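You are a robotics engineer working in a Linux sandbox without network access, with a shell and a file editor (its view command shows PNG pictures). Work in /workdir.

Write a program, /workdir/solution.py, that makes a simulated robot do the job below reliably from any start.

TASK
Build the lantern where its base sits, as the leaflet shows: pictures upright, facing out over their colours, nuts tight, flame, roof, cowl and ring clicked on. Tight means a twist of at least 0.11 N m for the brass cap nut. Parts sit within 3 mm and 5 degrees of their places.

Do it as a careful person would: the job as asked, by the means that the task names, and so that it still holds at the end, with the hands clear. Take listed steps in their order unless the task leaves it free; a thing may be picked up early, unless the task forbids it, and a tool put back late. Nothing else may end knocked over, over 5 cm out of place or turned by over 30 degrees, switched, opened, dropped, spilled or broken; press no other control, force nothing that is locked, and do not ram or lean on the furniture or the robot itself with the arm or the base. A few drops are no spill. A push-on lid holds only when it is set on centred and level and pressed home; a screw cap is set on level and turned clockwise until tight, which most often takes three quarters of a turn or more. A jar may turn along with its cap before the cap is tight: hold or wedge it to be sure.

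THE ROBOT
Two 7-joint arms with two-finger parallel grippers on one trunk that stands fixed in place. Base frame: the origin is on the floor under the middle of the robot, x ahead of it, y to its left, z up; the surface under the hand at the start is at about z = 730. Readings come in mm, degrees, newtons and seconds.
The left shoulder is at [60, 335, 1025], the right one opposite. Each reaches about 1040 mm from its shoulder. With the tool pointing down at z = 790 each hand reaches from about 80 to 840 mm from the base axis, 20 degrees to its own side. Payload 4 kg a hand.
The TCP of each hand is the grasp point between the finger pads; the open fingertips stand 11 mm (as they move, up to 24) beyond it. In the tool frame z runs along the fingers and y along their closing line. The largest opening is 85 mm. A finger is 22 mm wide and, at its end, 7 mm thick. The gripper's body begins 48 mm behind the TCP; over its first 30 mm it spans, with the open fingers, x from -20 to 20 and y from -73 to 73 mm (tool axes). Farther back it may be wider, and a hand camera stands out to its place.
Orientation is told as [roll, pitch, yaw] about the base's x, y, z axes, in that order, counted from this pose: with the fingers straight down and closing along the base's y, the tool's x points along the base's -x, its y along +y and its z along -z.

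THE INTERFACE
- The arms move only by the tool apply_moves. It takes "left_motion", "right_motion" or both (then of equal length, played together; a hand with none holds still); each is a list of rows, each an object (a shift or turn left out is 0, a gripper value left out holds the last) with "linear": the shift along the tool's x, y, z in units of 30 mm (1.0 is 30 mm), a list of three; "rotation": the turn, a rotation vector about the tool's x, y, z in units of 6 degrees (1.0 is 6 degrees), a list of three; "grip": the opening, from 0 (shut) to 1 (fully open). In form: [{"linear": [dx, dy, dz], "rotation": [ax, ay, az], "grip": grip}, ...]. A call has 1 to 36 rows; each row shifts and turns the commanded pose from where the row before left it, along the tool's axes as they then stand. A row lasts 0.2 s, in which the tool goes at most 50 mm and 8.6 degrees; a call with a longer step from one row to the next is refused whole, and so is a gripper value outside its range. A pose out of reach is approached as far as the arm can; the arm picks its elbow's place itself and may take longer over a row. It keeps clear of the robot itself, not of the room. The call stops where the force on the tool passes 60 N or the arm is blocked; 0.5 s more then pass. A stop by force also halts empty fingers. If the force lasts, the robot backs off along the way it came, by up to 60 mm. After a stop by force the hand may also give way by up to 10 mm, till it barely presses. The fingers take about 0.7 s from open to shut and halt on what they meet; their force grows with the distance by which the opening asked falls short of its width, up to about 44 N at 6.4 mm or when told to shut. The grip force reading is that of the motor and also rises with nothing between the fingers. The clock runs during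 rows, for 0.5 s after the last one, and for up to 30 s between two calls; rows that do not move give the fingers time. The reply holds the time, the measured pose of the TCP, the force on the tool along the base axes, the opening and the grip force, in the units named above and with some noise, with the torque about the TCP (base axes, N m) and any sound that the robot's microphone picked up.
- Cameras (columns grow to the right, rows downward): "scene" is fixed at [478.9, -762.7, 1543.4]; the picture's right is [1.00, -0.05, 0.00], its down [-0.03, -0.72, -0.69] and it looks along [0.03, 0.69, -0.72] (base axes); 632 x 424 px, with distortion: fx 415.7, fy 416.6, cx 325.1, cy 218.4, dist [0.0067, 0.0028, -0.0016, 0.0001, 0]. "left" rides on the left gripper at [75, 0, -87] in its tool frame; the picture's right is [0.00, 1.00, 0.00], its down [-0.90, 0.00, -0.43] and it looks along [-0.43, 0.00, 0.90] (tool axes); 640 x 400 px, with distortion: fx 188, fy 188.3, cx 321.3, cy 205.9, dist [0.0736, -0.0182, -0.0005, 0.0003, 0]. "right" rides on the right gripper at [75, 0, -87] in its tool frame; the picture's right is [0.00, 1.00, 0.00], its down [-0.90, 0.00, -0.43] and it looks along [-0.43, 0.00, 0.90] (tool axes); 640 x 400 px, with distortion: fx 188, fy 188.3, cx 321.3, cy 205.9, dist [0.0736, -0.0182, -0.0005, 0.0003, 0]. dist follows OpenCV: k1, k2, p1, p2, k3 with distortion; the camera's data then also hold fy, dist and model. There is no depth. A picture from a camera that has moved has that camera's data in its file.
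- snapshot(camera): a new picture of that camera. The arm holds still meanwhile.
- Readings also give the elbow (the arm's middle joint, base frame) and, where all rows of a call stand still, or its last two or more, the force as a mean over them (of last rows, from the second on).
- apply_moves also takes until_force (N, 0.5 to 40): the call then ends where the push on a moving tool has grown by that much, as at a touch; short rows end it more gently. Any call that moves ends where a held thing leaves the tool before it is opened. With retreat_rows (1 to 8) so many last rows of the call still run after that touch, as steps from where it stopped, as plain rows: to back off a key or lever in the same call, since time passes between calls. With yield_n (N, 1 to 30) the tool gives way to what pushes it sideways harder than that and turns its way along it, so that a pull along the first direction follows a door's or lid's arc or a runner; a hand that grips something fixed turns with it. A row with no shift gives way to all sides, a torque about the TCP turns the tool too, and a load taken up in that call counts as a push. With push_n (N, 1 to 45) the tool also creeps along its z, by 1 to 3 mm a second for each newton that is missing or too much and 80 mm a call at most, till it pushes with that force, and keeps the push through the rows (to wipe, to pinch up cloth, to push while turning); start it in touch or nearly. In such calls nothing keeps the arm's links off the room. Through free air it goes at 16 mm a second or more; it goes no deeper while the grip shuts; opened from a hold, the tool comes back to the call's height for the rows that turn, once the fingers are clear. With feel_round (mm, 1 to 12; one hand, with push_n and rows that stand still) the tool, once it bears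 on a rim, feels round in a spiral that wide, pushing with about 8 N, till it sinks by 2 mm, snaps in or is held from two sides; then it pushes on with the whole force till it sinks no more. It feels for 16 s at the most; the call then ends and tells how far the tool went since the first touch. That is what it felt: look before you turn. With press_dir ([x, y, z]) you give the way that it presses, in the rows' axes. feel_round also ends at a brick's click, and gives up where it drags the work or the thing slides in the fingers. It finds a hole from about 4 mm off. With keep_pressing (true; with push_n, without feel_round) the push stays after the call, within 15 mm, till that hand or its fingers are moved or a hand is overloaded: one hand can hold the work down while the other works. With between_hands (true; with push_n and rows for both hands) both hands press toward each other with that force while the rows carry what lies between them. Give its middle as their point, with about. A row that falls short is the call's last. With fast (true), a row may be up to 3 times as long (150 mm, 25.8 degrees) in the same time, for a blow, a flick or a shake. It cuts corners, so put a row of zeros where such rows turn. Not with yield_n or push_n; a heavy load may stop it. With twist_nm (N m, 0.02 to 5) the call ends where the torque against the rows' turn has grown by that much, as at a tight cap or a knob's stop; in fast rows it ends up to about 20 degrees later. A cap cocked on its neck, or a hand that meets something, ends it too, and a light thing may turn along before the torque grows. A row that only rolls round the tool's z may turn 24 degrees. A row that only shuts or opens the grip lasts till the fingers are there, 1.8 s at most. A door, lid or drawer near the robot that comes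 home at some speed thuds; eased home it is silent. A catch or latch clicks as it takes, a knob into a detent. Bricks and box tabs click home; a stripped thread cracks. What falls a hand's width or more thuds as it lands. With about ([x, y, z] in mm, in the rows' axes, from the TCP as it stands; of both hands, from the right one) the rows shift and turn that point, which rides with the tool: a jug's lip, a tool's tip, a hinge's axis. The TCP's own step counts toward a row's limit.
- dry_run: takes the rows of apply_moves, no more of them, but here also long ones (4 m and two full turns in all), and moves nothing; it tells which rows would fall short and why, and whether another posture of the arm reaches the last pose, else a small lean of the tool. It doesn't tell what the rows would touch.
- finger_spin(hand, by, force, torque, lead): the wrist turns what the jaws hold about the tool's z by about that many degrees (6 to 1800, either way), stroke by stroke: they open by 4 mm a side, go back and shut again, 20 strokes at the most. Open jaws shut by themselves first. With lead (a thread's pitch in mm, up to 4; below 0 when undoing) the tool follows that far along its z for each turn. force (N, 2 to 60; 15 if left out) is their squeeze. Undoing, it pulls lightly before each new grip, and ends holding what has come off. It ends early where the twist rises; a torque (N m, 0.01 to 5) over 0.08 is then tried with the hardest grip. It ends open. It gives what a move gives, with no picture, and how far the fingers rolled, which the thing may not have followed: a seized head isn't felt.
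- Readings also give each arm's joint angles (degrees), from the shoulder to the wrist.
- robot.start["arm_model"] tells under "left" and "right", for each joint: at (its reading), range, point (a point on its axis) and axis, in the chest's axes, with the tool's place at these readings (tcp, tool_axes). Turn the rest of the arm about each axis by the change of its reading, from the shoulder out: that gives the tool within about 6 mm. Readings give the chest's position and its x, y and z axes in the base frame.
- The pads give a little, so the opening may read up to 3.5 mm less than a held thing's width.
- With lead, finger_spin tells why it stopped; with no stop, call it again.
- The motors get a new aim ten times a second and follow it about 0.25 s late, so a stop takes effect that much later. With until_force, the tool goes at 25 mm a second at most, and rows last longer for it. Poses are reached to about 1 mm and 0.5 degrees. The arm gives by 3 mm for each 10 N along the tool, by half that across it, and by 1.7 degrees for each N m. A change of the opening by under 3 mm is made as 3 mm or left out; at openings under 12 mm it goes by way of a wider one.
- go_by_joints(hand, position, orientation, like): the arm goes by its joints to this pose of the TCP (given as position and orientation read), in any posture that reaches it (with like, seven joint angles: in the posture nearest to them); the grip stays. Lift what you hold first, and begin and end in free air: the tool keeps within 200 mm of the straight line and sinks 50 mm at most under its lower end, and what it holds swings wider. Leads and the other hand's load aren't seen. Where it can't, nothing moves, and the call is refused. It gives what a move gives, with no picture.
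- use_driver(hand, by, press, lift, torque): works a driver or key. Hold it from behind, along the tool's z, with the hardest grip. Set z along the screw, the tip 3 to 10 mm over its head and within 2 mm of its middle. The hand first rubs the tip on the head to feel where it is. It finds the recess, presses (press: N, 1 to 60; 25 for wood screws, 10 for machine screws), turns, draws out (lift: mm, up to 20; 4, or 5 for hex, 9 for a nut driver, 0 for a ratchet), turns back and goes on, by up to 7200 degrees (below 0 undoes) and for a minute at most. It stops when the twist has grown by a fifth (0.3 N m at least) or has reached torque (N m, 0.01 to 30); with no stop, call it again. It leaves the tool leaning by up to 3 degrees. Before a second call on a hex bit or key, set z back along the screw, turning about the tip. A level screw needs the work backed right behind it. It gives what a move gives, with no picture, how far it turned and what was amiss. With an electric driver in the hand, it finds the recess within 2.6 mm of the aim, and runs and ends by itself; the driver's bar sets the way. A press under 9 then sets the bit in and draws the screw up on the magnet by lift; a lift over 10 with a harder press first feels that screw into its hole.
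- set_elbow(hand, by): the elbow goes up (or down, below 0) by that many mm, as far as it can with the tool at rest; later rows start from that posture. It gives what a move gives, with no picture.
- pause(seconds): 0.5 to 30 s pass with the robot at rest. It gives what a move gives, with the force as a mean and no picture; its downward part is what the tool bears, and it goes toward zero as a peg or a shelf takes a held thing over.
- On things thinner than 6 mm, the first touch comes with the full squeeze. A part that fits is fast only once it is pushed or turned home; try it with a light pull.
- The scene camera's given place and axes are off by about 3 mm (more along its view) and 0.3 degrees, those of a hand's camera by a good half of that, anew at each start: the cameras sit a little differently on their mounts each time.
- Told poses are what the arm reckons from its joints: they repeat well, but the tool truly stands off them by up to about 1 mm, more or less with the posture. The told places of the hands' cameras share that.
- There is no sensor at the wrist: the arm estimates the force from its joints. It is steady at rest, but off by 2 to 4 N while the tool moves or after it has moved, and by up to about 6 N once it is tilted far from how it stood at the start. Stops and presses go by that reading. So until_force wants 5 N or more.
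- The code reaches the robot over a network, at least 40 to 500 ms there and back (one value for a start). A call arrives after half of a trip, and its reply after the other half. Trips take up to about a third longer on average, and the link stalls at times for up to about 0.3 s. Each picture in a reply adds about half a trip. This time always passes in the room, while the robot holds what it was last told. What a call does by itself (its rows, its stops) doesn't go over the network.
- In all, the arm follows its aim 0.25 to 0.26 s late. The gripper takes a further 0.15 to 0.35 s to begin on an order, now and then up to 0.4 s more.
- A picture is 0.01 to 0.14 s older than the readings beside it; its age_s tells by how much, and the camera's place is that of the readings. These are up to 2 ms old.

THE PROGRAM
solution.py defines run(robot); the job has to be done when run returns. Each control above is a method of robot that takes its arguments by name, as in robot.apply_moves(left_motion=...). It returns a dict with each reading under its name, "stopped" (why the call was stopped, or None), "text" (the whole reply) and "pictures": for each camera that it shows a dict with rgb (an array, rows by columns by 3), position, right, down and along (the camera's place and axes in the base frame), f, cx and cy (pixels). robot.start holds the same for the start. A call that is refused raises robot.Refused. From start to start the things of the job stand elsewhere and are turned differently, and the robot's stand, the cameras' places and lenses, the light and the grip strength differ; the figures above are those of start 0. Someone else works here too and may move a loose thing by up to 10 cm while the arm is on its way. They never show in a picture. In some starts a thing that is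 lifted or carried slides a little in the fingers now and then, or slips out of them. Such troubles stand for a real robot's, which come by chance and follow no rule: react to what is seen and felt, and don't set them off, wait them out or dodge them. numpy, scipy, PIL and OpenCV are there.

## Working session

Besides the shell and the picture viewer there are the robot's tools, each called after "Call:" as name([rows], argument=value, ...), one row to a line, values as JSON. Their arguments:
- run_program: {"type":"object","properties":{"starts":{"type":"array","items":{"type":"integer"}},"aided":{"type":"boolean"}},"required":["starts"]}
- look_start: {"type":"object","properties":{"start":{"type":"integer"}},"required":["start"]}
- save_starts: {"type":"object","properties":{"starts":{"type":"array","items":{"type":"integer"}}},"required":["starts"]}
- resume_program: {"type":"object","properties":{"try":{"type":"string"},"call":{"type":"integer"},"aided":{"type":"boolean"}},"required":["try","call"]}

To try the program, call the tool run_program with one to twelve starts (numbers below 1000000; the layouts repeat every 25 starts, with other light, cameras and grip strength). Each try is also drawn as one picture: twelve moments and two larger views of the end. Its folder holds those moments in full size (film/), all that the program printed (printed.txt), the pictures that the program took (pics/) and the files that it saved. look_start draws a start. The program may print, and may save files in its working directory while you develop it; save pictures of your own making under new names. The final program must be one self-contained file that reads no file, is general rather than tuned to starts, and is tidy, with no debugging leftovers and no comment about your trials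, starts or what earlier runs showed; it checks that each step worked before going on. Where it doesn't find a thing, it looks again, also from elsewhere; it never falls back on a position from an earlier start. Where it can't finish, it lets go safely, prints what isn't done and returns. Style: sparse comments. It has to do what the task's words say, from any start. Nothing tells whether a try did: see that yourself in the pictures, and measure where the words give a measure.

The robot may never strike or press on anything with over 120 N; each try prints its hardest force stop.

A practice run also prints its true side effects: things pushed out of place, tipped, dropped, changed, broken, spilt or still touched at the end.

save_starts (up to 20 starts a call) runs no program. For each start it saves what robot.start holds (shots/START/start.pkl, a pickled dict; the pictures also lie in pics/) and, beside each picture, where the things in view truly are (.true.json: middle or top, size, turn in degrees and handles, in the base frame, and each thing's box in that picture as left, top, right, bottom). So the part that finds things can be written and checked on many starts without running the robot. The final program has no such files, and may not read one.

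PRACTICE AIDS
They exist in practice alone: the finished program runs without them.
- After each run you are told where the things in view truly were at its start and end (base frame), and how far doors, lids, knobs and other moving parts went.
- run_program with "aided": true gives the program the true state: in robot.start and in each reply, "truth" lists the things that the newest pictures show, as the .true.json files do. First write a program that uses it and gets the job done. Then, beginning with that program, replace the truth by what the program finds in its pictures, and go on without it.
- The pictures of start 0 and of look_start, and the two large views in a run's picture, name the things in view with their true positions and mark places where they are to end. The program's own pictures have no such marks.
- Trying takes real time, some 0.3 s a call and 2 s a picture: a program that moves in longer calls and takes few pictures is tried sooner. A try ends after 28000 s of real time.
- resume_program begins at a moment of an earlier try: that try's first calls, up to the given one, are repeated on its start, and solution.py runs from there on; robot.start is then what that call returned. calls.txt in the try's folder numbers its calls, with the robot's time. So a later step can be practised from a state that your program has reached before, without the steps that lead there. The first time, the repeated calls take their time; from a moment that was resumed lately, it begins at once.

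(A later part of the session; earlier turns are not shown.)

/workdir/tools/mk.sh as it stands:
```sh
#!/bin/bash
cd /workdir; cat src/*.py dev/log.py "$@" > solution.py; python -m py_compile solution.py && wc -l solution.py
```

```bash
cd /workdir; grep -E "DONE|Trouble|GAVE" runs/013_start11/log.txt | cut -c1-130 | uniq -c -f1 | head -70
```

```text
      1  165.5 DONE candle cup real 240 TRUE-est [-0.4  0.2 -0.4] tilt 0/0.0 yaw -170.0
      1  224.7 DONE candle body real 317 TRUE-est [-1.4 -0.8  0.1] tilt 0/0.0 yaw -148.0
      1  287.5 DONE battery real 396 TRUE-est [-2.4  0.2  0.1] tilt 0/0.0 yaw -7.0
      1  406.4 Trouble: the right arm was held up.
      1  700.5 Trouble: the flame top is not in sight.
      1 1463.5 Trouble: the flame top cannot be made out.
      1 1890.1 Trouble: the flame top is not in sight.
      1 2644.3 Trouble: the flame top cannot be made out.
      1 2644.3 GAVE UP flame top the flame top could not be fitted
      1 2716.2 DONE post real 3155 TRUE-est [-0.4  0.2  0.1] tilt 0/0.0 yaw -90.0
      1 2767.5 DONE post real 3225 TRUE-est [1.6 0.2 0.1] tilt 0/0.0 yaw -90.0
      1 2826.5 DONE post real 3324 TRUE-est [-0.4  1.2  0.1] tilt 0/0.0 yaw 180.0
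      1 2885.2 DONE post real 3417 TRUE-est [0.6 1.2 0.1] tilt 0/0.0 yaw -90.0
      1 2933.0 DONE flower panel real 3481 TRUE-est [0.6 0.2 0.1] tilt 0/0.0 yaw 179.0
      1 2994.8 DONE wave panel real 3574 TRUE-est [1.6 0.2 0.1] tilt 0/0.0 yaw 90.0
      1 3044.1 DONE sun panel real 3649 TRUE-est [0.6 1.2 0.1] tilt 0/0.0 yaw 0.0
      1 3184.2 Trouble: the leaf panel does not go in.
      4 3454.1 Trouble: the leaf panel is not in sight.
      1 3899.3 GAVE UP leaf panel the leaf panel could not be fitted
      1 3954.9 DONE top frame real 4719 TRUE-est [-1.4 -0.8  0.1] tilt 0/0.0 yaw -90.0
      1 4066.4 DONE cap nut real 4943 TRUE-est [-0.4 -0.8  5.4] tilt 0/0.0 yaw 14.0
      1 4154.3 DONE cap nut real 5075 TRUE-est [0.6 0.2 5.4] tilt 0/0.0 yaw -135.0
      1 4251.5 DONE cap nut real 5233 TRUE-est [-0.4  1.2  5.4] tilt 0/0.0 yaw 105.0
      1 4345.0 DONE cap nut real 5412 TRUE-est [0.6 0.2 4.4] tilt 0/0.0 yaw -106.0
      1 4419.6 Trouble: the right arm was held up.
      4 4610.5 Trouble: the roof is not in sight.
      1 5094.6 GAVE UP roof the roof could not be fitted
      1 5156.4 GAVE UP cowl Traceback (most recent call last):
      1 5205.3 Trouble: the fingers missed the ring.
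      4 5255.6 Trouble: the ring cannot be reached.
      1 5336.4 GAVE UP ring the ring could not be fitted
```

View /workdir/runs/013_start11/film.png

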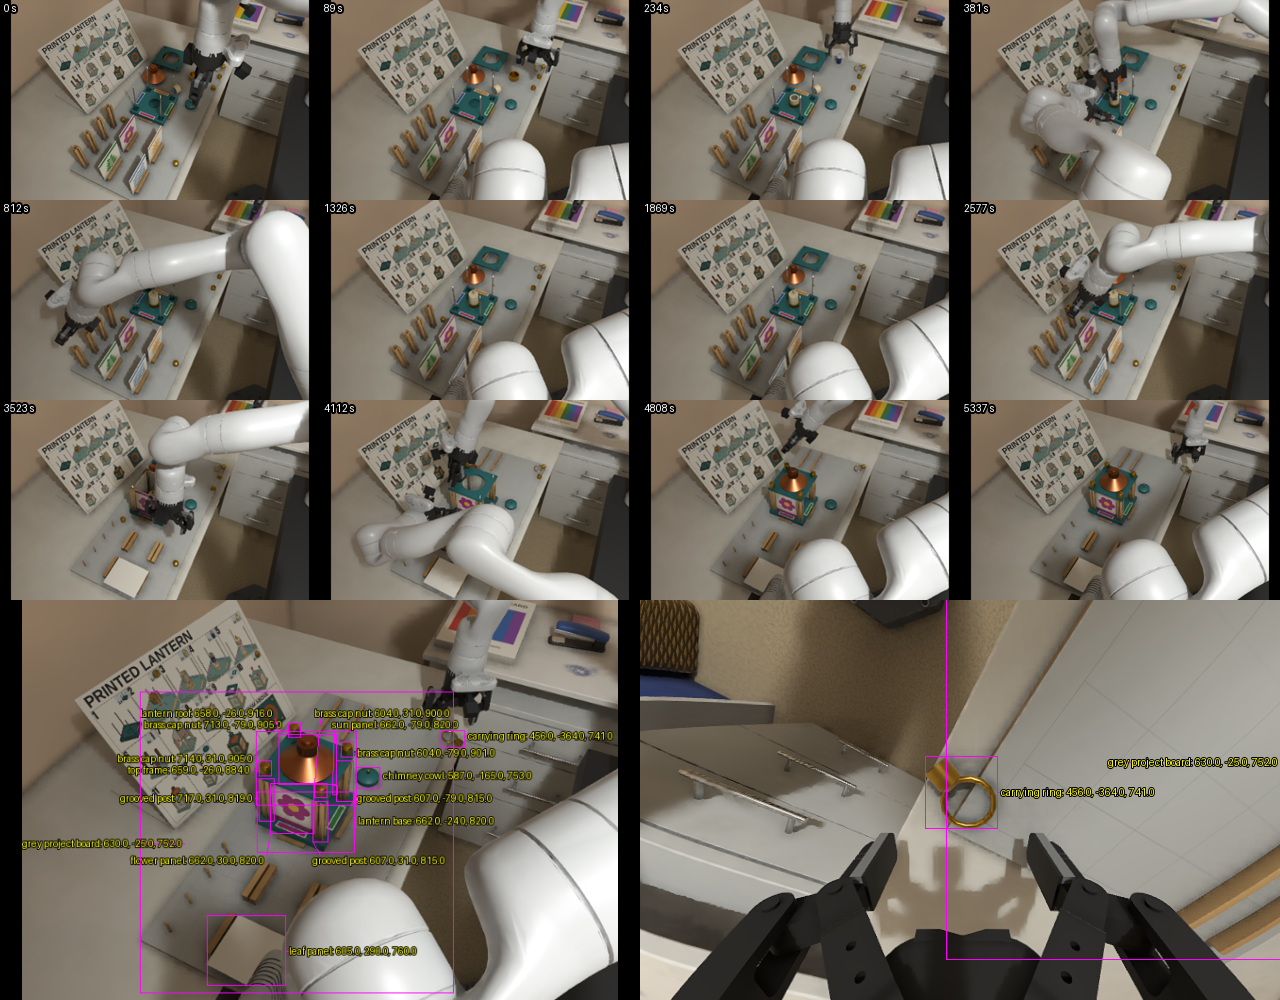

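```bash
cd /workdir && cat > tools/w.sh <<'E'
#!/bin/bash
# w.sh RUN START T0 T1 [cols]: log window without joint angles
awk -v a=$3 -v b=$4 '$1+0>=a && $1+0<=b' /workdir/runs/0$1_start$2/log.txt | sed -E 's/ q \[[^]]*\]//; s/  +/ /g; s/\[ /[/g; s/ \]/]/g; s/stopped: the force on the tool changed/FORCE/; s/\{.until_force.: ([0-9]+)\}/uf\1/' | if [ -z "$M" ]; then sed -E 's/ M \[[^]]*\]//'; else cat; fi | grep -v " look " | cut -c1-${5:-190}
E
chmod +x tools/w.sh; tools/w.sh 13 11 365 409; tools/w.sh 13 11 4385 4421
```

```text
 365.9 r pick 2 [561.4 -206.7 764.2] [0. 0. -168.] F [-0.6 1.2 0.] g 56.4 0.0
 367.0 r pick 2 [560.5 -206. 763.4] [0. -0.3 -168.4] F [0.1 0.5 -0.9] g 56.4 0.0
 368.5 r pick 1 [560.5 -205.8 763.5] [0. -0.3 -168.3] F [0.4 0.2 -0.7] g 37.7 49.0
 370.2 r pick 5 [560.7 -205.6 809.1] [0. -0.3 -168.3] F [0.1 0.8 -1.] g 37.7 49.0
 370.2 PICKED flame top right cost 0.9 open 56 lean 0->0 TRUE-est [0.1 -0.4 -0.7] tilt 0/0.3 yaw 177.0
 373.6 r move 12 [660.6 -25.6 847.] [0.2 0. -150.3] F [-1.1 1.3 0.2] g 37.7 49.1
 378.0 l post_helper 17 [660.3 110.9 875.1] [0. 39.8 89.8] F [-2.3 0.5 0.7] g 85.3 0.1
 379.2 r insert 2 uf7 [660.3 -25.6 836.4] [0.2 -0.1 -150.3] F [-0.3 0.6 -0.8] g 37.7 48.3
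 379.2 fit BATTERY [45, 46] sup 0.00 d [0. 0. 0.] rot [0. 0. 0.] -> [660.4 -25.2 758.9] t0.0@0 off [0.3 -0.1 0.2] [-0.1 -0.6 0.4]
 379.2 fit BODY [45, 46] sup 0.57 d [-1.3 0.3 0.2] rot [0. -0.3 -0.1] -> [659.1 -24.9 755.] t0.3@-173 off [0.3 -0.1 0.2] [-0.1 -0.6 0.4]
 379.2 fit FLAME [45, 46] sup 0.53 d [0.1 0.1 -0.3] rot [1.4 -2.4 0.] -> [660.9 -25.6 812.5] t2.7@-155 off [0.3 -0.1 0.2] [-0.1 -0.6 0.4]
 379.2 SIGHT flame top part [660.5 -25.6 812.5] t0.2@93 seat [659.6 -25.1 794.9] t0.0@0 yaw 29.7/30.0 TRUE-est [-0.5 -0.5 -0.] tilt 0/0.2 yaw -165.0
 381.4 r insert 2 [660.2 -24.6 832.8] [0. -2.7 -150.3] F [-0.1 0.2 -0.2] g 37.7 49.0
 382.6 r insert 2 [660.3 -24.5 836.2] [0. -2.9 -150.] F [-1.8 0.1 0.1] g 37.7 48.8
 383.7 r insert 2 [659.7 -24.9 834.6] [0. -2.9 -149.9] F [-0.7 0.5 0.8] g 37.7 49.0
 384.8 r insert 2 [660.3 -24.4 834.1] [0. -2.9 -149.9] F [-0.7 0.6 0.7] g 37.7 49.0
 385.9 r insert 2 [660. -24.8 835.7] [0. -2.4 -149.9] F [-0.9 0.8 -0.2] g 37.7 48.8
 389.6 r lower 15 uf7 [661. -24.1 820.8] [0. -2.3 -149.9] F [-0.7 1. 3.8] g 37.7 49.4
 390.5 r lower 1 uf7 [661. -24. 820.5] [0. -2.1 -149.9] F [-0.6 1.2 5.7] g 37.7 49.1
 391.8 r lower 3 uf7 [661.4 -24. 820.2] [0. -2. -150.] F [-1.6 0.7 9.6] g 37.7 48.6
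 391.8 LOWERED flame top proud 1.4 TRUE-est [-0. 0.5 -0.7] tilt 2/0.8 yaw -165.0
 394.6 r insert 10 {'push_n': 15} [662.4 -23.6 819.3] [0.1 -1.9 -150.] F [-3.3 -0.1 14.3] g 37.7 48.7 heard: snap
 397.3 r insert 10 {'push_n': 25} [662.9 -23.3 818.9] [0.1 -1.6 -149.9] F [-6.1 -1.8 25.4] g 37.7 48.6
 400.0 r insert 10 {'push_n': 35} [663.4 -23.2 818.8] [0.1 -1.5 -149.9] F [-10. -3.9 36.] g 37.7 49.2
 402.7 r insert 10 {'push_n': 45} [664. -23. 817.1] [0.1 -1.1 -149.9] F [-12.7 -6.1 45.8] g 37.7 48.7
 404.9 r release 1 [663.9 -23.2 817.2] [0.1 -1.1 -149.9] F [-0.5 1.4 0.8] g 48.0 0.1
 406.4 r release 4 [661.7 -23.5 819.4] [0. -2.7 -149.9] F [-0.9 0.2 -0.3] g 48.0 0.1
 406.4 Trouble: the right arm was held up.
4387.2 r move 8 [658.5 -26.5 961.2] [-0.2 9.9 -149.8] F [-2.1 0.8 -3.] g 37.9 48.4
4392.5 l post_helper 22 [660.4 79.9 873.2] [0. 60.2 90.] F [-4.8 -0.9 1.3] g 85.3 0.0
4393.6 r insert 2 uf7 [659. -26.7 950.5] [-0.2 9.9 -149.9] F [-2.4 0.8 -1.7] g 37.9 47.8
4393.6 fit FRAME [686, 687] sup 0.69 d [-0.1 0.1 -0.1] rot [0. 0. -0.5] -> [660.3 -25.1 876.8] t0.0@-77 off [0.7 -0.5 -0.3] [0.3 -1.1 0.7]
4393.6 fit ROOF [686, 687] sup 0.57 d [-0.6 0.1 -0.3] rot [-0.1 0.1 0.] -> [660.1 -26.3 888.6] t0.3@-3 off [0.7 -0.5 -0.3] [0.3 -1.1 0.7]
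4393.6 SIGHT roof part [660. -25.9 889.1] t0.2@-33 seat [660.3 -25.1 877.4] t0.0@0 yaw 15.1/15.0 TRUE-est [-1.1 -0. -0.3] tilt 0/0.2 yaw -165.0
4395.6 r insert 2 [658.8 -26.5 948.] [-0.2 9.8 -149.8] F [-1.3 0.2 -1.3] g 37.9 48.5
4396.8 r insert 2 [658.4 -25.8 949.1] [-0.1 10.3 -150.3] F [-1.2 0.6 -2.1] g 37.9 47.9
4397.9 r insert 2 [659.4 -25.2 948.2] [-0.1 10.3 -149.8] F [-1.4 0.7 -1.6] g 37.9 48.3
4399.0 r insert 2 [658.4 -25.5 949.] [-0.2 9.8 -150.3] F [-1.4 0. -2.] g 37.9 47.8
4400.1 r insert 2 [659.2 -25.8 948.9] [0.4 10.3 -149.7] F [-0.4 1. -2.2] g 37.9 48.2
4402.4 r lower 8 uf7 [659.7 -25.4 941.4] [0.3 10.3 -149.8] F [-1.2 1.6 2.5] g 37.9 48.2
4403.3 r lower 1 uf7 [659.7 -25.3 941.3] [0.2 10.3 -149.8] F [-1.6 1.2 4.5] g 37.9 48.3
4404.6 r lower 3 uf7 [660. -24.9 941.1] [0.1 10.4 -149.8] F [-2.4 1.1 8.7] g 37.9 47.8
4404.6 LOWERED roof proud 1.8 TRUE-est [-0.5 0.5 0.6] tilt 0/0.3 yaw -165.0
4407.3 r insert 10 {'push_n': 15} [660.1 -24.9 940.9] [0.2 10.8 -149.8] F [-2.8 0.9 13.7] g 37.9 48.8
4410.1 r insert 10 {'push_n': 25} [660.2 -25. 939.8] [0.1 11.2 -149.8] F [-7.1 -1.1 23.1] g 37.9 48.9 heard: snap
4412.8 r insert 10 {'push_n': 35} [660.4 -24.7 939.7] [0.3 11.8 -149.8] F [-8.7 -2.1 33.3] g 37.9 48.4
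4415.5 r insert 10 {'push_n': 45} [660.9 -24.5 939.3] [0.3 12.1 -149.8] F [-12.5 -4.3 43.9] g 37.9 48.6
4418.1 r release 1 [660.5 -25.2 939.3] [0.2 12. -149.8] F [-1.1 2.7 0.3] g 47.6 0.0
4419.6 r release 4 [652.9 -29.3 937.6] [0.2 10.3 -149.9] F [-1.5 0.7 -1.1] g 47.6 0.1
4419.6 Trouble: the right arm was held up.
```

```bash
cd /workdir && M=1 tools/w.sh 13 11 3995 4067 | awk 'NR<22 || NR>40'
```

```text
3997.4 r post_helper 20 [715.3 -153.2 863.2] [-0.5 60.2 -90.5] F [-3. -0.3 -0.8] M [0.21, -0.34, -0.3] g 84.8 0.1
3998.5 l insert 2 uf7 [713.7 -76.2 926.8] [-0.2 -30. -75.3] F [-4.4 -2.7 0.5] M [0.06, -0.38, 0.24] g 20.9 49.0
3998.5 fit NUT [662, 663] sup 0.47 d [0.5 -0.2 -0.5] rot [0.3 0. -0.] -> [715. -79.6 899.6] t0.4@-52 off [-0.1 -0.1 0.1] [-0.2 -0.3 -0.1]
3998.5 SIGHT cap nut part [714.5 -79.4 900.1] t0.2@15 seat [715.4 -80.2 890.2] t0.0@0 yaw 74.6/75.0 TRUE-est [0.5 0.4 -0.8] tilt 1/0.2 yaw 111.0
4000.4 l insert 2 [712.8 -75.5 924.4] [-0.1 -30.5 -74.9] F [-4.1 -1.9 1.2] M [0.04, -0.32, 0.26] g 20.9 48.8
4001.5 l insert 2 [713.8 -76.6 924.6] [-0.1 -30.5 -74.9] F [-3.7 -2.3 0.2] M [0.02, -0.28, 0.13] g 20.9 48.7
4003.6 l lower 7 uf7 [714. -76.9 918.3] [-0.1 -30.5 -74.9] F [-2.5 -3. 1.2] M [0.13, -0.19, 0.35] g 20.9 48.3
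4004.5 l lower 1 uf7 [714. -76.9 918.3] [0. -30.5 -74.9] F [-2.7 -2.7 2.8] M [0.12, -0.19, 0.35] g 20.9 49.1
4005.6 l lower 2 uf7 [714. -76.8 918.3] [0. -30.5 -75.] F [-2.8 -2.3 6.2] M [0.15, -0.11, 0.34] g 20.9 49.1
4005.6 LOWERED cap nut proud 1.0 TRUE-est [0.6 0.4 -0.9] tilt 0/0.2 yaw 113.0
4008.5 l release 1 [714. -76.8 918.3] [-0.1 -30.5 -74.9] F [-2.6 -2.2 1.3] M [0.11, -0.2, 0.38] g 30.4 0.1
4010.0 l release 4 [709.3 -59.5 947.8] [0. -30.5 -74.9] F [-1.1 -2. 1.4] M [0.1, 0.04, 0.18] g 30.8 0.0
4014.4 l move 18 [423.9 445.1 1000.9] [0.2 9.8 179.9] F [-0.5 -4.1 0.] M [0.23, -0.07, -0.03] g 30.4 0.1
4019.1 r move 19 [715. -81. 951.1] [2.6 -3. -18.8] F [-1.8 1.3 0.1] M [0.04, -0.26, -0.08] g 30.8 0.0
4021.4 r tighten 8 uf7 [715.7 -81.5 910.4] [-0.1 0. -18.8] F [-2. 0.7 -0.9] M [0.01, -0.28, 0.07] g 30.8 0.0
4022.6 r tighten 2 [715. -79.8 911.9] [-0.1 -0.1 -18.8] F [-2.4 0.4 -1.2] M [0.02, -0.44, 0.01] g 30.8 0.1
4023.7 r tighten 2 [715.3 -80.3 910.4] [0.3 0.3 -18.8] F [-2.8 0.7 -1.4] M [-0.03, -0.36, 0.14] g 30.8 0.1
4024.8 r tighten 2 [716.3 -79.8 911.3] [-0.1 -0.1 -18.8] F [-2.8 0.9 -1.1] M [-0.13, -0.46, -0.09] g 30.8 0.0
4025.9 r tighten 2 [715.3 -80.5 910.4] [-0.1 -0.1 -18.8] F [-2.4 1.2 -0.4] M [-0.13, -0.26, -0.02] g 30.8 0.0
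4027.2 r tighten 1 [715. -80. 910.8] [0.1 -0.1 -18.8] F [0.8 3.5 -0.2] M [-0.02, -0.29, 0.01] g 20.9 18.5
4028.1 r tighten 1 [715. -80.1 910.8] [0.1 -0.1 -18.8] F [-2.5 2.5 1.6] M [0.0, -0.28, 0.02] g 20.9 18.2
4065.1 r tighten 4 [715.7 -79.7 910.5] [0.1 0.4 -116.8] F [-1.5 0.8 -0.7] M [-0.09, -0.24, 0.05] g 28.8 0.1
4066.4 r tighten 3 [715.4 -79.5 945.4] [1. 1.6 -116.8] F [-1.8 1.1 -1.4] M [0.06, -0.17, -0.1] g 28.8 0.0
4066.4 DONE cap nut real 4943 TRUE-est [-0.4 -0.8 5.4] tilt 0/0.0 yaw 14.0
```

```bash
cd /workdir && M=1 tools/w.sh 13 11 4028.5 4064 260; grep -E "DONE|Trouble|GAVE" runs/013_start23/log.txt | cut -c1-110 | uniq -c -f1 | tail -18
```

```text
4030.1 r tighten 13 {'fast': True, 'twist_nm': 0.1} [715.5 -79.6 910.6] [0.2 0.1 -68.8] F [-2.1 2. 0.4] M [0.04, -0.44, 0.01] g 20.9 18.5 stopped in row 3 (right hand): the torque grew by the amount asked; the commanded pose is now the measured one
4031.7 r tighten 4 [715.5 -79.7 910.6] [0.2 0.1 -68.7] F [-1.8 1.2 -0.1] M [0.02, -0.43, -0.01] g 20.9 18.0
4034.2 r tighten 7 {'twist_nm': 0.16} [715.6 -79.5 910.7] [0.1 0.1 -74.5] F [-1.7 1.3 -0.4] M [-0.07, -0.3, 0.01] g 20.9 17.6
4035.7 r tighten 4 [715.6 -79.5 910.7] [0.1 0.1 -74.5] F [-1.7 1.2 -0.6] M [-0.07, -0.29, 0.01] g 20.9 17.7
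4038.2 r tighten 7 {'twist_nm': 0.16} [715.7 -79.5 910.7] [0.1 0.1 -80.6] F [-1.5 2.2 -1.1] M [-0.26, -0.23, 0.11] g 20.9 18.7
4039.7 r tighten 4 [715.7 -79.5 910.7] [0.1 0.1 -80.6] F [-1.5 2.3 -1.1] M [-0.26, -0.23, 0.12] g 20.9 18.3
4041.8 r tighten 7 {'twist_nm': 0.16} [715.8 -79.5 910.7] [0.1 0.1 -86.5] F [-2.4 1.8 0.4] M [-0.13, -0.54, 0.05] g 20.9 18.4
4043.3 r tighten 4 [715.8 -79.5 910.7] [0.1 0.1 -86.5] F [-2.4 1.8 0.3] M [-0.14, -0.53, 0.05] g 20.9 18.3
4045.8 r tighten 7 {'twist_nm': 0.16} [715.9 -79.5 910.7] [0.1 0.1 -92.8] F [-3. 1.3 1.1] M [-0.14, -0.38, 0.08] g 20.9 17.9
4047.4 r tighten 4 [715.9 -79.5 910.7] [0.1 0.1 -92.8] F [-3. 1.2 1.2] M [-0.15, -0.38, 0.07] g 20.9 18.0
4049.5 r tighten 7 {'twist_nm': 0.16} [716. -79.5 910.7] [0.1 0.1 -98.6] F [-2.5 1.1 0.] M [-0.07, -0.45, 0.07] g 20.9 18.1
4051.0 r tighten 4 [716. -79.5 910.7] [0.1 0.1 -98.6] F [-2.5 1.1 0.] M [-0.07, -0.45, 0.06] g 20.9 18.2
4053.1 r tighten 7 {'twist_nm': 0.16} [716. -79.6 910.7] [0.1 0.2 -104.8] F [-2.3 0.9 -0.6] M [-0.03, -0.37, 0.12] g 20.9 18.4
4054.6 r tighten 4 [716. -79.6 910.7] [0.1 0.2 -104.8] F [-2.6 0.7 -0.6] M [-0.04, -0.36, 0.11] g 20.9 18.2
4056.7 r tighten 7 {'twist_nm': 0.16} [716.1 -79.7 910.6] [0.2 0.3 -110.9] F [-2.1 0.9 0.] M [0.04, -0.4, 0.01] g 20.9 18.4
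4058.2 r tighten 4 [716.1 -79.7 910.7] [0.1 0.3 -110.9] F [-2.4 0.5 -0.1] M [0.03, -0.41, 0.0] g 20.9 18.4
4060.8 r tighten 7 {'twist_nm': 0.16} [716. -79.9 910.6] [0.2 0.4 -116.7] F [1.2 2.2 -0.7] M [-0.11, -0.3, 0.08] g 20.9 18.0
4062.3 r tighten 4 [715.9 -80. 910.6] [0.1 0.4 -116.8] F [0.9 2. -0.7] M [-0.09, -0.27, 0.05] g 20.9 18.1
4063.6 r tighten 1 [715.6 -79.5 910.6] [0.1 0.4 -116.7] F [-1.5 0.7 -0.8] M [-0.08, -0.25, 0.04] g 28.8 0.0
      1 2257.7 DONE post real 2671 TRUE-est [0.3 1.  0.7] tilt 0/0.0 yaw -90.0
      1 2311.5 DONE post real 2728 TRUE-est [ 1.2 -0.   0.7] tilt 0/0.0 yaw 179.0
      1 2360.6 DONE flower panel real 2786 TRUE-est [ 1.2 -1.   0.7] tilt 0/0.0 yaw -180.0
      5 2518.3 Trouble: the wave panel is not in sight.
      1 3092.2 GAVE UP wave panel the wave panel could not be fitted
      1 3138.9 DONE sun panel real 3413 TRUE-est [1.3 0.  0.7] tilt 0/0.0 yaw 0.0
      1 3201.3 DONE leaf panel real 3513 TRUE-est [1.3 1.  0.7] tilt 0/0.0 yaw -90.0
      1 3244.1 DONE top frame real 3551 TRUE-est [1.3 1.  0.7] tilt 0/0.0 yaw -90.0
      1 3345.8 DONE cap nut real 3733 TRUE-est [1.3 0.1 6. ] tilt 0/0.0 yaw 19.0
      1 3435.3 DONE cap nut real 3877 TRUE-est [1.2 0.1 6. ] tilt 0/0.0 yaw 131.0
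      1 3526.8 DONE cap nut real 4039 TRUE-est [ 0.3 -0.   6. ] tilt 0/0.0 yaw -109.0
      1 3633.2 DONE cap nut real 4244 TRUE-est [   0.2 -110.     6. ] tilt 0/0.0 yaw -109.0
      1 3701.8 Trouble: the right arm was held up.
      4 3883.2 Trouble: the roof is not in sight.
      1 4346.5 GAVE UP roof the roof could not be fitted
      1 4382.8 GAVE UP cowl Traceback (most recent call last):
      4 4409.2 Trouble: the ring cannot be reached.
      1 4644.9 DONE ring real 5161 
```

```bash
cd /workdir && for s in 0 2 8; do echo "== $s"; grep -E "DONE|Trouble|GAVE" runs/013_start$s/log.txt | grep -v "in sight\|made out" | sed -E 's/real [0-9]+ TRUE-est//; s/ +/ /g' | cut -c1-70 | uniq -f1 | paste - - ; done; grep -A14 "GAVE UP cowl" runs/013_start11/log.txt | tail -5; grep -h "Error" runs/013_*/log.txt | sort | uniq -c
```

```text
== 0
 128.6 GAVE UP cap nut Traceback (most recent call last):	 188.9 DONE candle cup [-0.1 -0.1 0.3] tilt 0/0.0 yaw 66.0
 246.0 DONE candle body [0.9 0.9 0.8] tilt 0/0.0 yaw -149.0	 372.5 DONE battery [ 1.9 -1.1 0.8] tilt 0/0.0 yaw 61.0
 484.1 Trouble: the right arm was held up.	2758.1 GAVE UP flame top the flame top could not be fitted
2794.5 Trouble: the post slipped out.	2794.5 Trouble: the left hand has no clear way.
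2794.5 GAVE UP post the post could not be fitted	2861.8 DONE post [ 0.8 -0. 0.8] tilt 0/0.0 yaw 0.0
2914.9 DONE post [ 0.9 -1.1 0.8] tilt 0/0.0 yaw 180.0	3236.4 Trouble: the post does not go in.
3246.3 Trouble: the left arm was held up.	3334.5 DONE post [-2.2 -1.1 0.8] tilt 0/0.0 yaw -90.0
3386.9 DONE flower panel [-1.2 -0.1 0.8] tilt 0/0.0 yaw -179.0	3459.6 DONE wave panel [-0.1 1. 0.8] tilt 0/0.0 yaw 91.0
3542.9 DONE sun panel [ 0.9 -0.1 0.8] tilt 0/0.0 yaw 0.0	3594.5 DONE leaf panel [-1.1 -2.1 0.8] tilt 0/0.0 yaw -89.0
3643.1 DONE top frame [-0.1 -0.1 0.8] tilt 0/0.0 yaw -90.0	3740.4 DONE cap nut [ 0.9 -0. 6. ] tilt 0/0.0 yaw -16.0
3865.3 DONE cap nut [ 0.8 -109. 6. ] tilt 0/0.0 yaw -17.0	3975.7 DONE cap nut [-0.1 -0.1 5. ] tilt 0/0.0 yaw -164.0
3979.6 Trouble: the left arm was held up.	4034.1 GAVE UP cap nut the cap nut could not be fitted
4053.7 Trouble: the right arm was held up.	4153.2 GAVE UP roof the roof could not be fitted
== 2
 200.4 DONE candle cup [1.4 0.1 0. ] tilt 0/0.0 yaw -136.0	 259.4 DONE candle body [1.4 0.1 0.5] tilt 0/0.0 yaw 114.0
 326.2 DONE battery [ 0.4 -1.9 0.5] tilt 0/0.0 yaw -45.0	 440.2 Trouble: the right arm was held up.
1902.7 GAVE UP flame top the flame top could not be fitted	1977.7 DONE post [ 1.3 -0. 0.5] tilt 0/0.0 yaw -90.0
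2041.9 DONE post [ 1.5 -0. 0.5] tilt 0/0.0 yaw -90.0	2096.5 DONE post [1.3 1.2 0.5] tilt 0/0.0 yaw 180.0
2150.2 DONE post [0.5 0.2 0.5] tilt 0/0.0 yaw -90.0	2203.7 DONE flower panel [0.5 0.1 0.5] tilt 0/0.0 yaw -180.0
2257.1 DONE wave panel [0.4 1. 0.5] tilt 0/0.0 yaw 90.0	2322.1 DONE sun panel [2.3 1.1 0.5] tilt 0/0.0 yaw 0.0
2369.8 DONE leaf panel [0.4 0.2 0.5] tilt 0/0.0 yaw -90.0	2412.8 DONE top frame [0.4 0.1 0.5] tilt 0/0.0 yaw -90.0
2492.7 Trouble: the right arm was held up.	2511.5 GAVE UP cap nut the cap nut could not be fitted
2639.3 DONE cap nut [-245.5 -105. -34.2] tilt 93/0.0 yaw 101.0	2642.9 Trouble: the left arm was held up.
2793.2 DONE cap nut [-33.7 -84.8 -34.2] tilt 93/0.0 yaw 139.0	2905.3 DONE cap nut [ 37.5 -1.8 -145.2] tilt 87/0.0 yaw 22.0
3220.0 Trouble: the roof does not go in.	4495.2 GAVE UP roof the roof could not be fitted
4534.7 Trouble: the right arm was held up.	4796.0 Trouble: the fingers missed the cowl.
4796.0 GAVE UP cowl the cowl could not be fitted	5840.0 GAVE UP ring the ring could not be fitted
== 8
 186.8 DONE candle cup [ 0.8 -0.5 0.8] tilt 0/0.0 yaw -79.0	 283.8 DONE candle body [ 1.8 -0.5 1.3] tilt 0/0.0 yaw 171.0
 361.8 DONE battery [ 1.8 -0.5 1.3] tilt 0/0.0 yaw 167.0	 480.5 Trouble: the right arm was held up.
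1618.0 GAVE UP flame top the flame top could not be fitted	1693.2 DONE post [ 0.7 -0.5 1.3] tilt 0/0.0 yaw -90.0
1747.0 DONE post [ 0.8 -1.5 1.3] tilt 0/0.0 yaw -90.0	1805.4 DONE post [0.7 0.5 1.3] tilt 0/0.0 yaw -180.0
1885.2 DONE post [-0.2 -1.5 1.3] tilt 0/0.0 yaw -90.0	1956.8 DONE flower panel [-0.2 -1.5 1.3] tilt 0/0.0 yaw -180.0
2857.6 GAVE UP wave panel the wave panel could not be fitted	2926.1 DONE sun panel [ 0.7 -1.5 1.3] tilt 0/0.0 yaw 0.0
2981.1 DONE leaf panel [-0.2 -1.5 1.3] tilt 0/0.0 yaw -89.0	3032.3 DONE top frame [ 0.8 -0.5 1.3] tilt 0/0.0 yaw -90.0
3167.9 DONE cap nut [-234.3 114.5 -144.5] tilt 0/0.0 yaw -85.0	3273.5 DONE cap nut [ 0.8 -1.5 6.5] tilt 0/0.0 yaw -92.0
3407.1 DONE cap nut [ 99.7 116.5 6.5] tilt 0/0.0 yaw -91.0	3532.4 DONE cap nut [100.8 6.5 6.5] tilt 0/0.0 yaw -92.0
3865.3 Trouble: the roof does not go in.	5228.4 GAVE UP roof the roof could not be fitted
5329.0 Trouble: the right arm was held up.	5329.0 Trouble: the left hand has no clear way.
5329.0 GAVE UP cowl the cowl could not be fitted	5430.3 Trouble: the fingers missed the ring.
5553.5 Trouble: the ring cannot be reached.	5575.9 GAVE UP ring the ring could not be fitted
  File "solution.py", line 1649, in g
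    out = f(self, *a, **k)
  File "solution.py", line 1444, in insert
    seat = true_seat(part)
  File "solution.py", line 1581, in true_seat
      1 TypeError: cannot unpack non-iterable numpy.float64 object
      2 ValueError: matmul: Input operand 1 does not have enough dimensions (has 0, gufunc core with signature (n?,k),(k,m?)->(n?,m?) requires 1)
```

```bash
cd /workdir && grep -A22 "GAVE UP cap nut Trace" runs/013_start0/log.txt | grep -B7 TypeError | cut -c1-150; echo; tools/w.sh 13 0 2778 2796 210; echo; tools/w.sh 13 2 2440 2512 230
```

```text
  File "solution.py", line 1649, in g
    out = f(self, *a, **k)
  File "solution.py", line 775, in recognise
    scores = pooled([patch.match(kind, pose, play) for patch in patches])
  File "solution.py", line 714, in pooled
    scores, shares = np.sum(results, 0)
    ^^^^^^^^^^^^^^
TypeError: cannot unpack non-iterable numpy.float64 object

2780.4 r move 10 [417.3 -444.1 1000.4] [0.1 9.9 -179.7] F [0. -0.3 -0.5] g 85.2 0.0
2783.8 l move 12 [732.8 130.2 901.3] [0.2 30.2 -179.7] F [-0.5 0.3 -2.7] g 38.4 0.1
2783.8 fit POST [452] sup 0.48 d [-0.4 0.3 -0.] rot [-0. -0. 1.1] -> [759.9 130.3 738.2] t0.0@129 off
2785.3 l pick 1 [739.4 130.3 888.2] [0.3 30.3 -178.8] F [-0.5 1.3 -1.6] g 38.4 0.1
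2787.4 l pick 4 uf7 [754.8 130.8 862.] [0.2 30.3 -178.8] F [-0.7 1.5 -1.5] g 38.4 0.0
2788.7 l pick 2 [756. 129.3 858.1] [-0.4 29.9 -179.1] F [0.4 0.6 -0.9] g 38.4 0.1
2789.9 l pick 2 [755.8 130.7 858.3] [0.2 29.8 -178.8] F [-0.5 0.6 -1.6] g 38.4 0.0
2791.1 l pick 2 [755.8 130.2 858.] [0.3 30.3 -178.8] F [0. 1.7 -1.3] g 38.4 0.1
2792.6 l pick 1 [755.8 130.4 857.8] [0.2 30.3 -178.8] F [-0.1 1.7 -1.2] g 20.0 43.8
2794.5 l pick 5 [755.7 130.9 903.] [0.3 30.4 -178.8] F [-0.1 1.7 -2.2] g 0.0 31.1 stopped in row 5 (left hand): the held thing left the tool; the commanded pose is now the measured one
2794.5 Trouble: the post slipped out.
2794.5 Trouble: the left hand has no clear way.
2794.5 Trouble: the left hand has no clear way.
2794.5 Trouble: the left hand has no clear way.
2794.5 Trouble: the left hand has no clear way.
2794.5 GAVE UP post the post could not be fitted
2794.5 recover failed the left hand has no clear way

2440.1 r pick 1 [480.7 -3.1 801.4] [-0.2 9.5 -173.2] F [-0.9 -1.2 1.] g 38.8 0.0
2442.1 r pick 4 uf7 [485.7 -3.3 770.3] [-0.1 9.5 -173.2] F [-0.6 -0.8 1.1] g 38.8 0.1
2443.3 r pick 2 [486.9 -1.5 765.1] [-0.1 9.6 -173.2] F [0.1 -1.5 -0.4] g 38.8 0.0
2444.5 r pick 2 [487.8 -0.8 765.6] [0.2 9.7 -173.5] F [0.5 -1.3 0.8] g 38.8 0.2
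2446.6 r pick 2 [486.3 -2.4 764.8] [0.3 9.7 -173.5] F [-0.6 -0.9 1.4] g 38.8 0.0
2447.8 r pick 2 [487.3 -2.2 765.7] [-0.2 9.9 -173.6] F [0. -0.5 1.] g 38.8 0.1
2449.4 r pick 1 [487.2 -2.3 765.7] [-0.2 9.9 -173.6] F [-0.1 -0.4 0.8] g 20.8 43.7
2451.2 r pick 5 [487.8 -2.6 810.8] [-0.2 9.9 -173.6] F [-0.7 -1.5 0.8] g 20.8 44.0
2451.2 PICKED cap nut right cost 2.1 open 38.8 lean 10->10 TRUE-est [-0.3 -0.2 -0.3] tilt 0/0.2 yaw 40.0
2454.1 r move 10 [716.8 -30.2 936.] [-0.3 10. -164.8] F [0.3 -1.5 0.3] g 20.8 43.8
2458.7 l post_helper 17 [658.7 66.4 942.3] [0.2 74.8 120.] F [-3.6 2.1 6.9] g 85.2 0.0
2460.0 r insert 2 uf7 [716.6 -30.4 926.6] [-0.3 10. -164.8] F [-0.5 -2.2 0.2] g 20.8 44.1
2460.0 fit NUT [307, 308] sup 0.45 d [0.3 0.2 1.9] rot [0.2 -0.8 -0.] -> [714.7 -30.4 902.6] t0.8@-144 off [-0.8 0. 0.4] [-0.3 -0.7 -0.3]
2460.0 SIGHT cap nut part [715.1 -30.7 900.3] t0.3@-75 seat [714.7 -30. 889.8] t0.0@0 yaw 15.3/15.1 TRUE-est [-0.2 0.8 -0.1] tilt 0/0.3 yaw 48.0
2462.3 r insert 2 [716.9 -30. 920.7] [-0.2 9.4 -164.7] F [-0.7 -1.1 0.] g 20.8 44.2
2464.4 r lower 6 uf7 [717.4 -29.3 916.9] [-0.2 9.5 -164.7] F [-0.4 1.1 4.5] g 20.5 44.0
2465.4 r lower 1 uf7 [717.3 -29.3 916.9] [-0.1 9.6 -164.7] F [-1.5 0.7 7.8] g 20.5 43.8
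2467.0 r lower 4 uf7 [717.3 -29.4 916.9] [-0.2 9.8 -164.7] F [-3.2 -0.1 12.9] g 20.5 43.6
2467.0 LOWERED cap nut proud 3.2 TRUE-est [0.8 -0.4 -2.7] tilt 0/0.6 yaw 47.0
2474.2 r insert 2 {'push_n': 8, 'feel_round': 3} [716.9 -30.3 916.7] [-0.2 10.4 -164.7] F [1.1 1.5 0.4] g 20.5 43.5 the right tool went since the first touch: [-0.4, -0.7, -0.2] stopped in row 2 (right hand): it sank and bears aga
2475.6 r lower 3 uf7 [716.8 -30.4 916.6] [-0.2 10.5 -164.7] F [0.9 1.7 3.9] g 20.5 44.1
2476.6 r lower 1 uf7 [716.8 -30.5 916.6] [-0.2 10.6 -164.7] F [0.1 1.2 6.2] g 20.5 44.0
2478.0 r lower 3 uf7 [716.8 -30.5 916.6] [-0.3 10.8 -164.8] F [-2.2 0. 11.9] g 20.5 44.1
2478.0 LOWERED cap nut proud 2.9 TRUE-est [1.1 -0.4 -2.4] tilt 0/1.6 yaw 44.0
2479.0 r insert 1 [716.8 -30.5 916.6] [-0.3 10.7 -164.8] F [0. 1.2 3.7] g 20.5 44.0
2480.7 r insert 3 uf7 [717.1 -30.7 916.7] [-0.1 9.3 -164.6] F [-0.6 0.1 -2.4] g 20.5 43.5 stopped in row 3 (right hand): the force on the tool changed by as much as was asked; the commanded pose now lies on the row's line, as far 
2480.7 fit NUT [309, 310] sup 0.47 d [1.5 0.3 0.1] rot [0.9 -3.5 0.] -> [715.8 -30.3 892.6] t3.7@-163 off [-0.5 0.3 -0.2] [0.3 -0.1 -0.2]
2480.7 SIGHT cap nut part [714.9 -30.9 892.8] t0.1@-114 seat [714.7 -30. 889.8] t0.0@0 yaw 15.4/15.1 TRUE-est [1.1 -0.1 -2.5] tilt 0/0.1 yaw 42.0
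2483.0 r insert 2 [716.7 -30.4 917.9] [-0.1 5.8 -165.] F [-2.3 -0.4 -6.6] g 20.5 44.2
2484.2 r insert 2 [717.3 -29.1 918.4] [0.1 5.6 -164.9] F [-2.9 0.3 -9.5] g 20.5 43.7
2485.4 r insert 2 [717.4 -29.1 918.4] [0.1 5.5 -164.8] F [-2.1 0.8 -9.9] g 20.5 43.6
2486.6 r insert 2 [716.4 -29.8 918.6] [-0.1 5.3 -164.8] F [-1.8 1.5 -10.1] g 20.5 43.6
2487.8 r insert 2 [716.4 -29.8 918.7] [-0.1 5.4 -165.2] F [-3. 2.1 -9.6] g 20.5 44.3
2489.6 r lower 5 uf7 [716.5 -29.9 918.7] [-0.1 5.6 -165.2] F [-4.3 1.4 -8.8] g 20.5 43.7
2490.8 r lower 2 uf7 [716.8 -30. 918.7] [-0.1 5.9 -165.2] F [-4.9 0.8 -7.7] g 20.5 44.2
2492.7 r lower 5 uf7 [718.2 -30.5 916.7] [-0.3 6.2 -165.2] F [-5.3 -0.1 -3.3] g 20.0 44.0
2492.7 Trouble: the right arm was held up.
2496.9 l move 17 [418.7 446. 1000.8] [-0.1 10.1 -179.9] F [-0.4 -0.3 0.5] g 85.2 0.1
2498.4 r recover 3 uf7 [718.6 -30.3 916.9] [-0.3 6.1 -165.1] F [-3.9 0.8 -5.3] g 20.0 43.6 stopped in row 3 (right hand): the force on the tool changed by as much as was asked; the commanded pose now lies on the row's line, as far
2501.8 r move 11 [477.5 -6.4 859.9] [0.1 3.4 -173.2] F [-3.3 -3.2 -2.5] g 20.0 43.4 stops so far: 1, the hardest at 112 N stopped in row 11 (right hand): the force on the tool passed its limit at 112 N (the readings are from after
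2501.8 Trouble: the right arm was held up.
2503.5 r recover 3 uf7 [477.5 -5.8 872.5] [0.4 3.1 -173.1] F [0. -0.7 -7.9] g 19.5 42.8 stops so far: 1, the hardest at 112 N
2504.9 r move 3 [478.7 -6.2 834.5] [-0.9 6.9 -173.5] F [-3.6 -4.8 -0.7] g 17.2 36.3 stops so far: 2, the hardest at 135 N stopped in row 3 (right hand): the force on the tool passed its limit at 135 N (the readings are from after 
2504.9 Trouble: the right arm was held up.
2506.6 r recover 3 uf7 [477.2 -5.7 847.1] [-0.5 5.8 -172.8] F [-1.3 -1.2 -7.5] g 17.2 35.7 stops so far: 2, the hardest at 135 N
2508.0 r move 3 [478.2 -10.7 834.3] [-1.7 8.2 -173.9] F [-5.3 -6.5 -0.1] g 16.8 36.3 stops so far: 3, the hardest at 135 N stopped in row 3 (right hand): the force on the tool passed its limit at 84 N (the readings are from after 
2508.0 Trouble: the right arm was held up.
2510.2 r recover 3 uf7 [480. -8.8 847.5] [-1.5 8. -173.7] F [-3.4 -1.3 -7.4] g 16.5 36.4 stops so far: 3, the hardest at 135 N
2511.5 r move 3 [479.3 -17.1 833.4] [-1.1 8.6 -174.3] F [-3.9 -4. -3.2] g 16.8 36.5 stops so far: 4, the hardest at 135 N stopped in row 3 (right hand): the force on the tool passed its limit at 72 N (the readings are from after t
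2511.5 Trouble: the right arm was held up.
2511.5 GAVE UP cap nut the cap nut could not be fitted
```

```bash
cd /workdir && grep -ho "stopped in row.*" runs/013_*/log.txt | sed -E 's/[0-9]+/N/g; s/left|right/H/g' | sort | uniq -c | cut -c1-330; grep -ho "heard.*" runs/013_*/log.txt | cut -c1-30 | sort | uniq -c; grep -E "FOUND.*(panel|None)" runs/013_start{8,23}/log.txt | cut -c1-100; tools/w.sh 13 0 2925 3250 | grep -E "SIGHT|LOWERED|PICKED|fit POST" | head -16 | cut -c1-170;  tools/w.sh 13 11 3050 3185 | grep -E "SIGHT|LOWERED|PICKED|fit P" | head -13| cut -c1-170
```

```text
     11 stopped in row N (H hand): it sank and bears again, or is held from two sides; the commanded pose is now the measured one
      1 stopped in row N (H hand): the arm was blocked (hand on something outside); the commanded pose is now the measured one
    321 stopped in row N (H hand): the force on the tool changed by as much as was asked; the commanded pose now lies on the row's line, as far along as the tool got
      7 stopped in row N (H hand): the force on the tool passed its limit at N N (the readings are from after the stop); the commanded pose is now the measured one
      2 stopped in row N (H hand): the held thing H the tool; the commanded pose is now the measured one
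     31 stopped in row N (H hand): the torque grew by the amount asked; the commanded pose is now the measured one
      1 heard: pop
      8 heard: snap
      2 heard: thud
      1 heard: thud stops so far: 5, t
      3 heard: thud stops so far: 7, t
runs/013_start8/log.txt: 102.5 FOUND flower panel [664.2 115.5 795.7] 0
runs/013_start8/log.txt: 102.5 FOUND wave panel None
runs/013_start8/log.txt: 102.5 FOUND sun panel [559.2 115.4 795.7] 0
runs/013_start8/log.txt: 102.5 FOUND leaf panel [664.2 230.5 795.7] 0
runs/013_start23/log.txt:  88.9 FOUND flower panel [664.9  65.  796.3] 0
runs/013_start23/log.txt:  88.9 FOUND wave panel None
runs/013_start23/log.txt:  88.9 FOUND sun panel [559.9  65.1 796.3] 0
runs/013_start23/log.txt:  88.9 FOUND leaf panel [665.1 180.  796.3] 0
2925.1 fit POST [459] sup 0.53 d [-1.2 0.3 -0.] rot [-0. 0. -0.1] -> [759.1 310.3 738.2] t0.0@13 off
2937.2 PICKED post left cost 0.7 open 38 lean 10->10 TRUE-est [1.8 -0.7 -16.6] tilt 0/0.2 yaw -90.0
2946.8 fit POST [460, 461] sup 0.18 d [-1.6 0. -1.6] rot [-0. 0.1 0.] -> [601.2 34.8 898.6] t1.1@-75 off [-0.9 0.3 -0.] [-0.3 0.6 -0.]
2946.8 SIGHT post part [603.8 34.5 900.2] t1.1@-80 seat [605.2 30.1 750.2] t0.0@0 yaw -0.1/-0.0 TRUE-est [4. 3.7 -19.2] tilt 6/1.1 yaw -90.0
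2962.2 LOWERED post proud 59.5 TRUE-est [5.1 6.9 -18.7] tilt 8/0.4 yaw -89.0
2967.0 LOWERED post proud 48.1 TRUE-est [5.5 6.5 -18.3] tilt 7/1.0 yaw -89.0
2971.9 fit POST [462, 463] sup 0.17 d [-1.7 -0.2 -0.4] rot [-0. 0.6 -0.] -> [602.8 30.4 899.4] t0.6@14 off [-0.7 0.4 -0.1] [-0.5 0.4 0.1]
2971.9 SIGHT post part [605.2 30.1 900.] t0.1@96 seat [605.2 30.1 750.2] t0.0@0 yaw 0.1/-0.0 TRUE-est [5.9 6.8 -19.] tilt 7/0.1 yaw -89.0
2994.5 LOWERED post proud 48.5 TRUE-est [7.2 6.4 -17.7] tilt 8/0.8 yaw -89.0
3007.7 LOWERED post proud 13.1 TRUE-est [7.5 6.1 -18.3] tilt 8/0.7 yaw -88.0
3013.8 fit POST [464, 465] sup 0.17 d [-0.5 -0.2 -0.4] rot [-0. -0.2 -0.] -> [604.2 30.1 898.4] t0.1@-101 off [-0.5 -0.1 -0.1] [-0.8 -0. 0.3]
3013.8 SIGHT post part [605.1 30.4 898.9] t0.2@-40 seat [605.2 30.1 750.2] t0.0@0 yaw 0.1/-0.0 TRUE-est [7.7 5.7 -17.9] tilt 7/0.2 yaw -89.0
3033.0 LOWERED post proud 43.2 TRUE-est [11.8 1. -17.4] tilt 6/0.6 yaw -90.0
3038.5 LOWERED post proud 27.0 TRUE-est [11.6 0.3 -17.2] tilt 5/0.5 yaw -90.0
3043.5 fit POST [466, 467] sup 0.24 d [-0. -0.2 0.9] rot [-0. 0.5 -0.] -> [604.9 29.5 900.4] t0.4@35 off [-0.1 -0.7 -0.2] [-1. -0.6 0.3]
3043.5 SIGHT post part [605.1 30.4 899.7] t0.3@139 seat [605.2 30.1 750.2] t0.0@0 yaw -0.1/-0.0 TRUE-est [11.1 0.4 -17.7] tilt 5/0.3 yaw -90.0
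3053.2 fit PANEL [464] sup 0.75 d [-0.6 -0. 0.] rot [0.1 0. -0.2] -> [664.9 279.7 738.9] t0.1@-58 off
3064.9 PICKED leaf panel left cost 0.7 open 21 lean 10->10 TRUE-est [0.5 0.6 -0.3] tilt 0/0.3 yaw -90.0
3073.2 fit POST [465, 466] sup 0.60 d [-1.3 0.1 0.1] rot [-0.3 0.5 -0.2] -> [604. -80.1 750.9] t0.5@30 off [-0.6 -0.1 0.] [-0.1 -0.6 0.2]
3073.2 fit POST [465, 466] sup 0.62 d [-0.2 0.3 0.2] rot [-0.1 -0. 1.5] -> [605.2 30.1 751.] t0.2@100 off [-0.6 -0.1 0.] [-0.1 -0.6 0.2]
3073.2 fit PANEL [465, 466] sup 0.69 d [0.7 -0.2 1.2] rot [0.3 -0.1 -0.2] -> [606.4 -24.8 882.4] t0.2@-55 off [-0.6 -0.1 0.] [-0.1 -0.6 0.2]
3073.2 SIGHT leaf panel part [606.4 -24.5 881.2] t0.2@27 seat [605.2 -24.5 758.9] t0.0@0 yaw 90.0/89.9 TRUE-est [0.4 0.4 -0.2] tilt 0/0.2 yaw -90.0
3093.3 LOWERED leaf panel proud 3.9 TRUE-est [0.6 0.8 -3.8] tilt 0/0.2 yaw -90.0
3098.0 fit POST [467, 468] sup 0.61 d [-1.1 0.1 0.1] rot [-0.2 0.3 0.8] -> [604.2 -80.1 751.] t0.3@40 off [-0.6 -0.2 0.3] [-0.2 -0.6 0.2]
3098.0 fit POST [467, 468] sup 0.61 d [-0.3 0.2 0.1] rot [-0.1 0. 0.9] -> [605.1 30. 751.] t0.1@88 off [-0.6 -0.2 0.3] [-0.2 -0.6 0.2]
3098.0 fit PANEL [467, 468] sup 0.65 d [-0.4 -1.1 -0.5] rot [-0.4 0.2 -0.1] -> [603.6 -24.6 880.7] t0.4@61 off [-0.6 -0.2 0.3] [-0.2 -0.6 0.2]
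3098.0 SIGHT leaf panel part [604.6 -23.2 880.9] t0.1@-74 seat [605. -24.7 758.9] t0.0@0 yaw 89.7/89.6 TRUE-est [0.4 1.3 -3.9] tilt 0/0.1 yaw -90.0
3109.0 LOWERED leaf panel proud 118.3 TRUE-est [1.1 3.3 -3.2] tilt 3/0.6 yaw -90.0
3111.0 fit POST [469, 470] sup 0.60 d [-1.1 0.1 0.1] rot [-0.2 0.2 0.7] -> [604.3 -80.1 751.] t0.3@44 off [-0.8 -0.3 0.4] [-0.2 -0.8 0.1]
```

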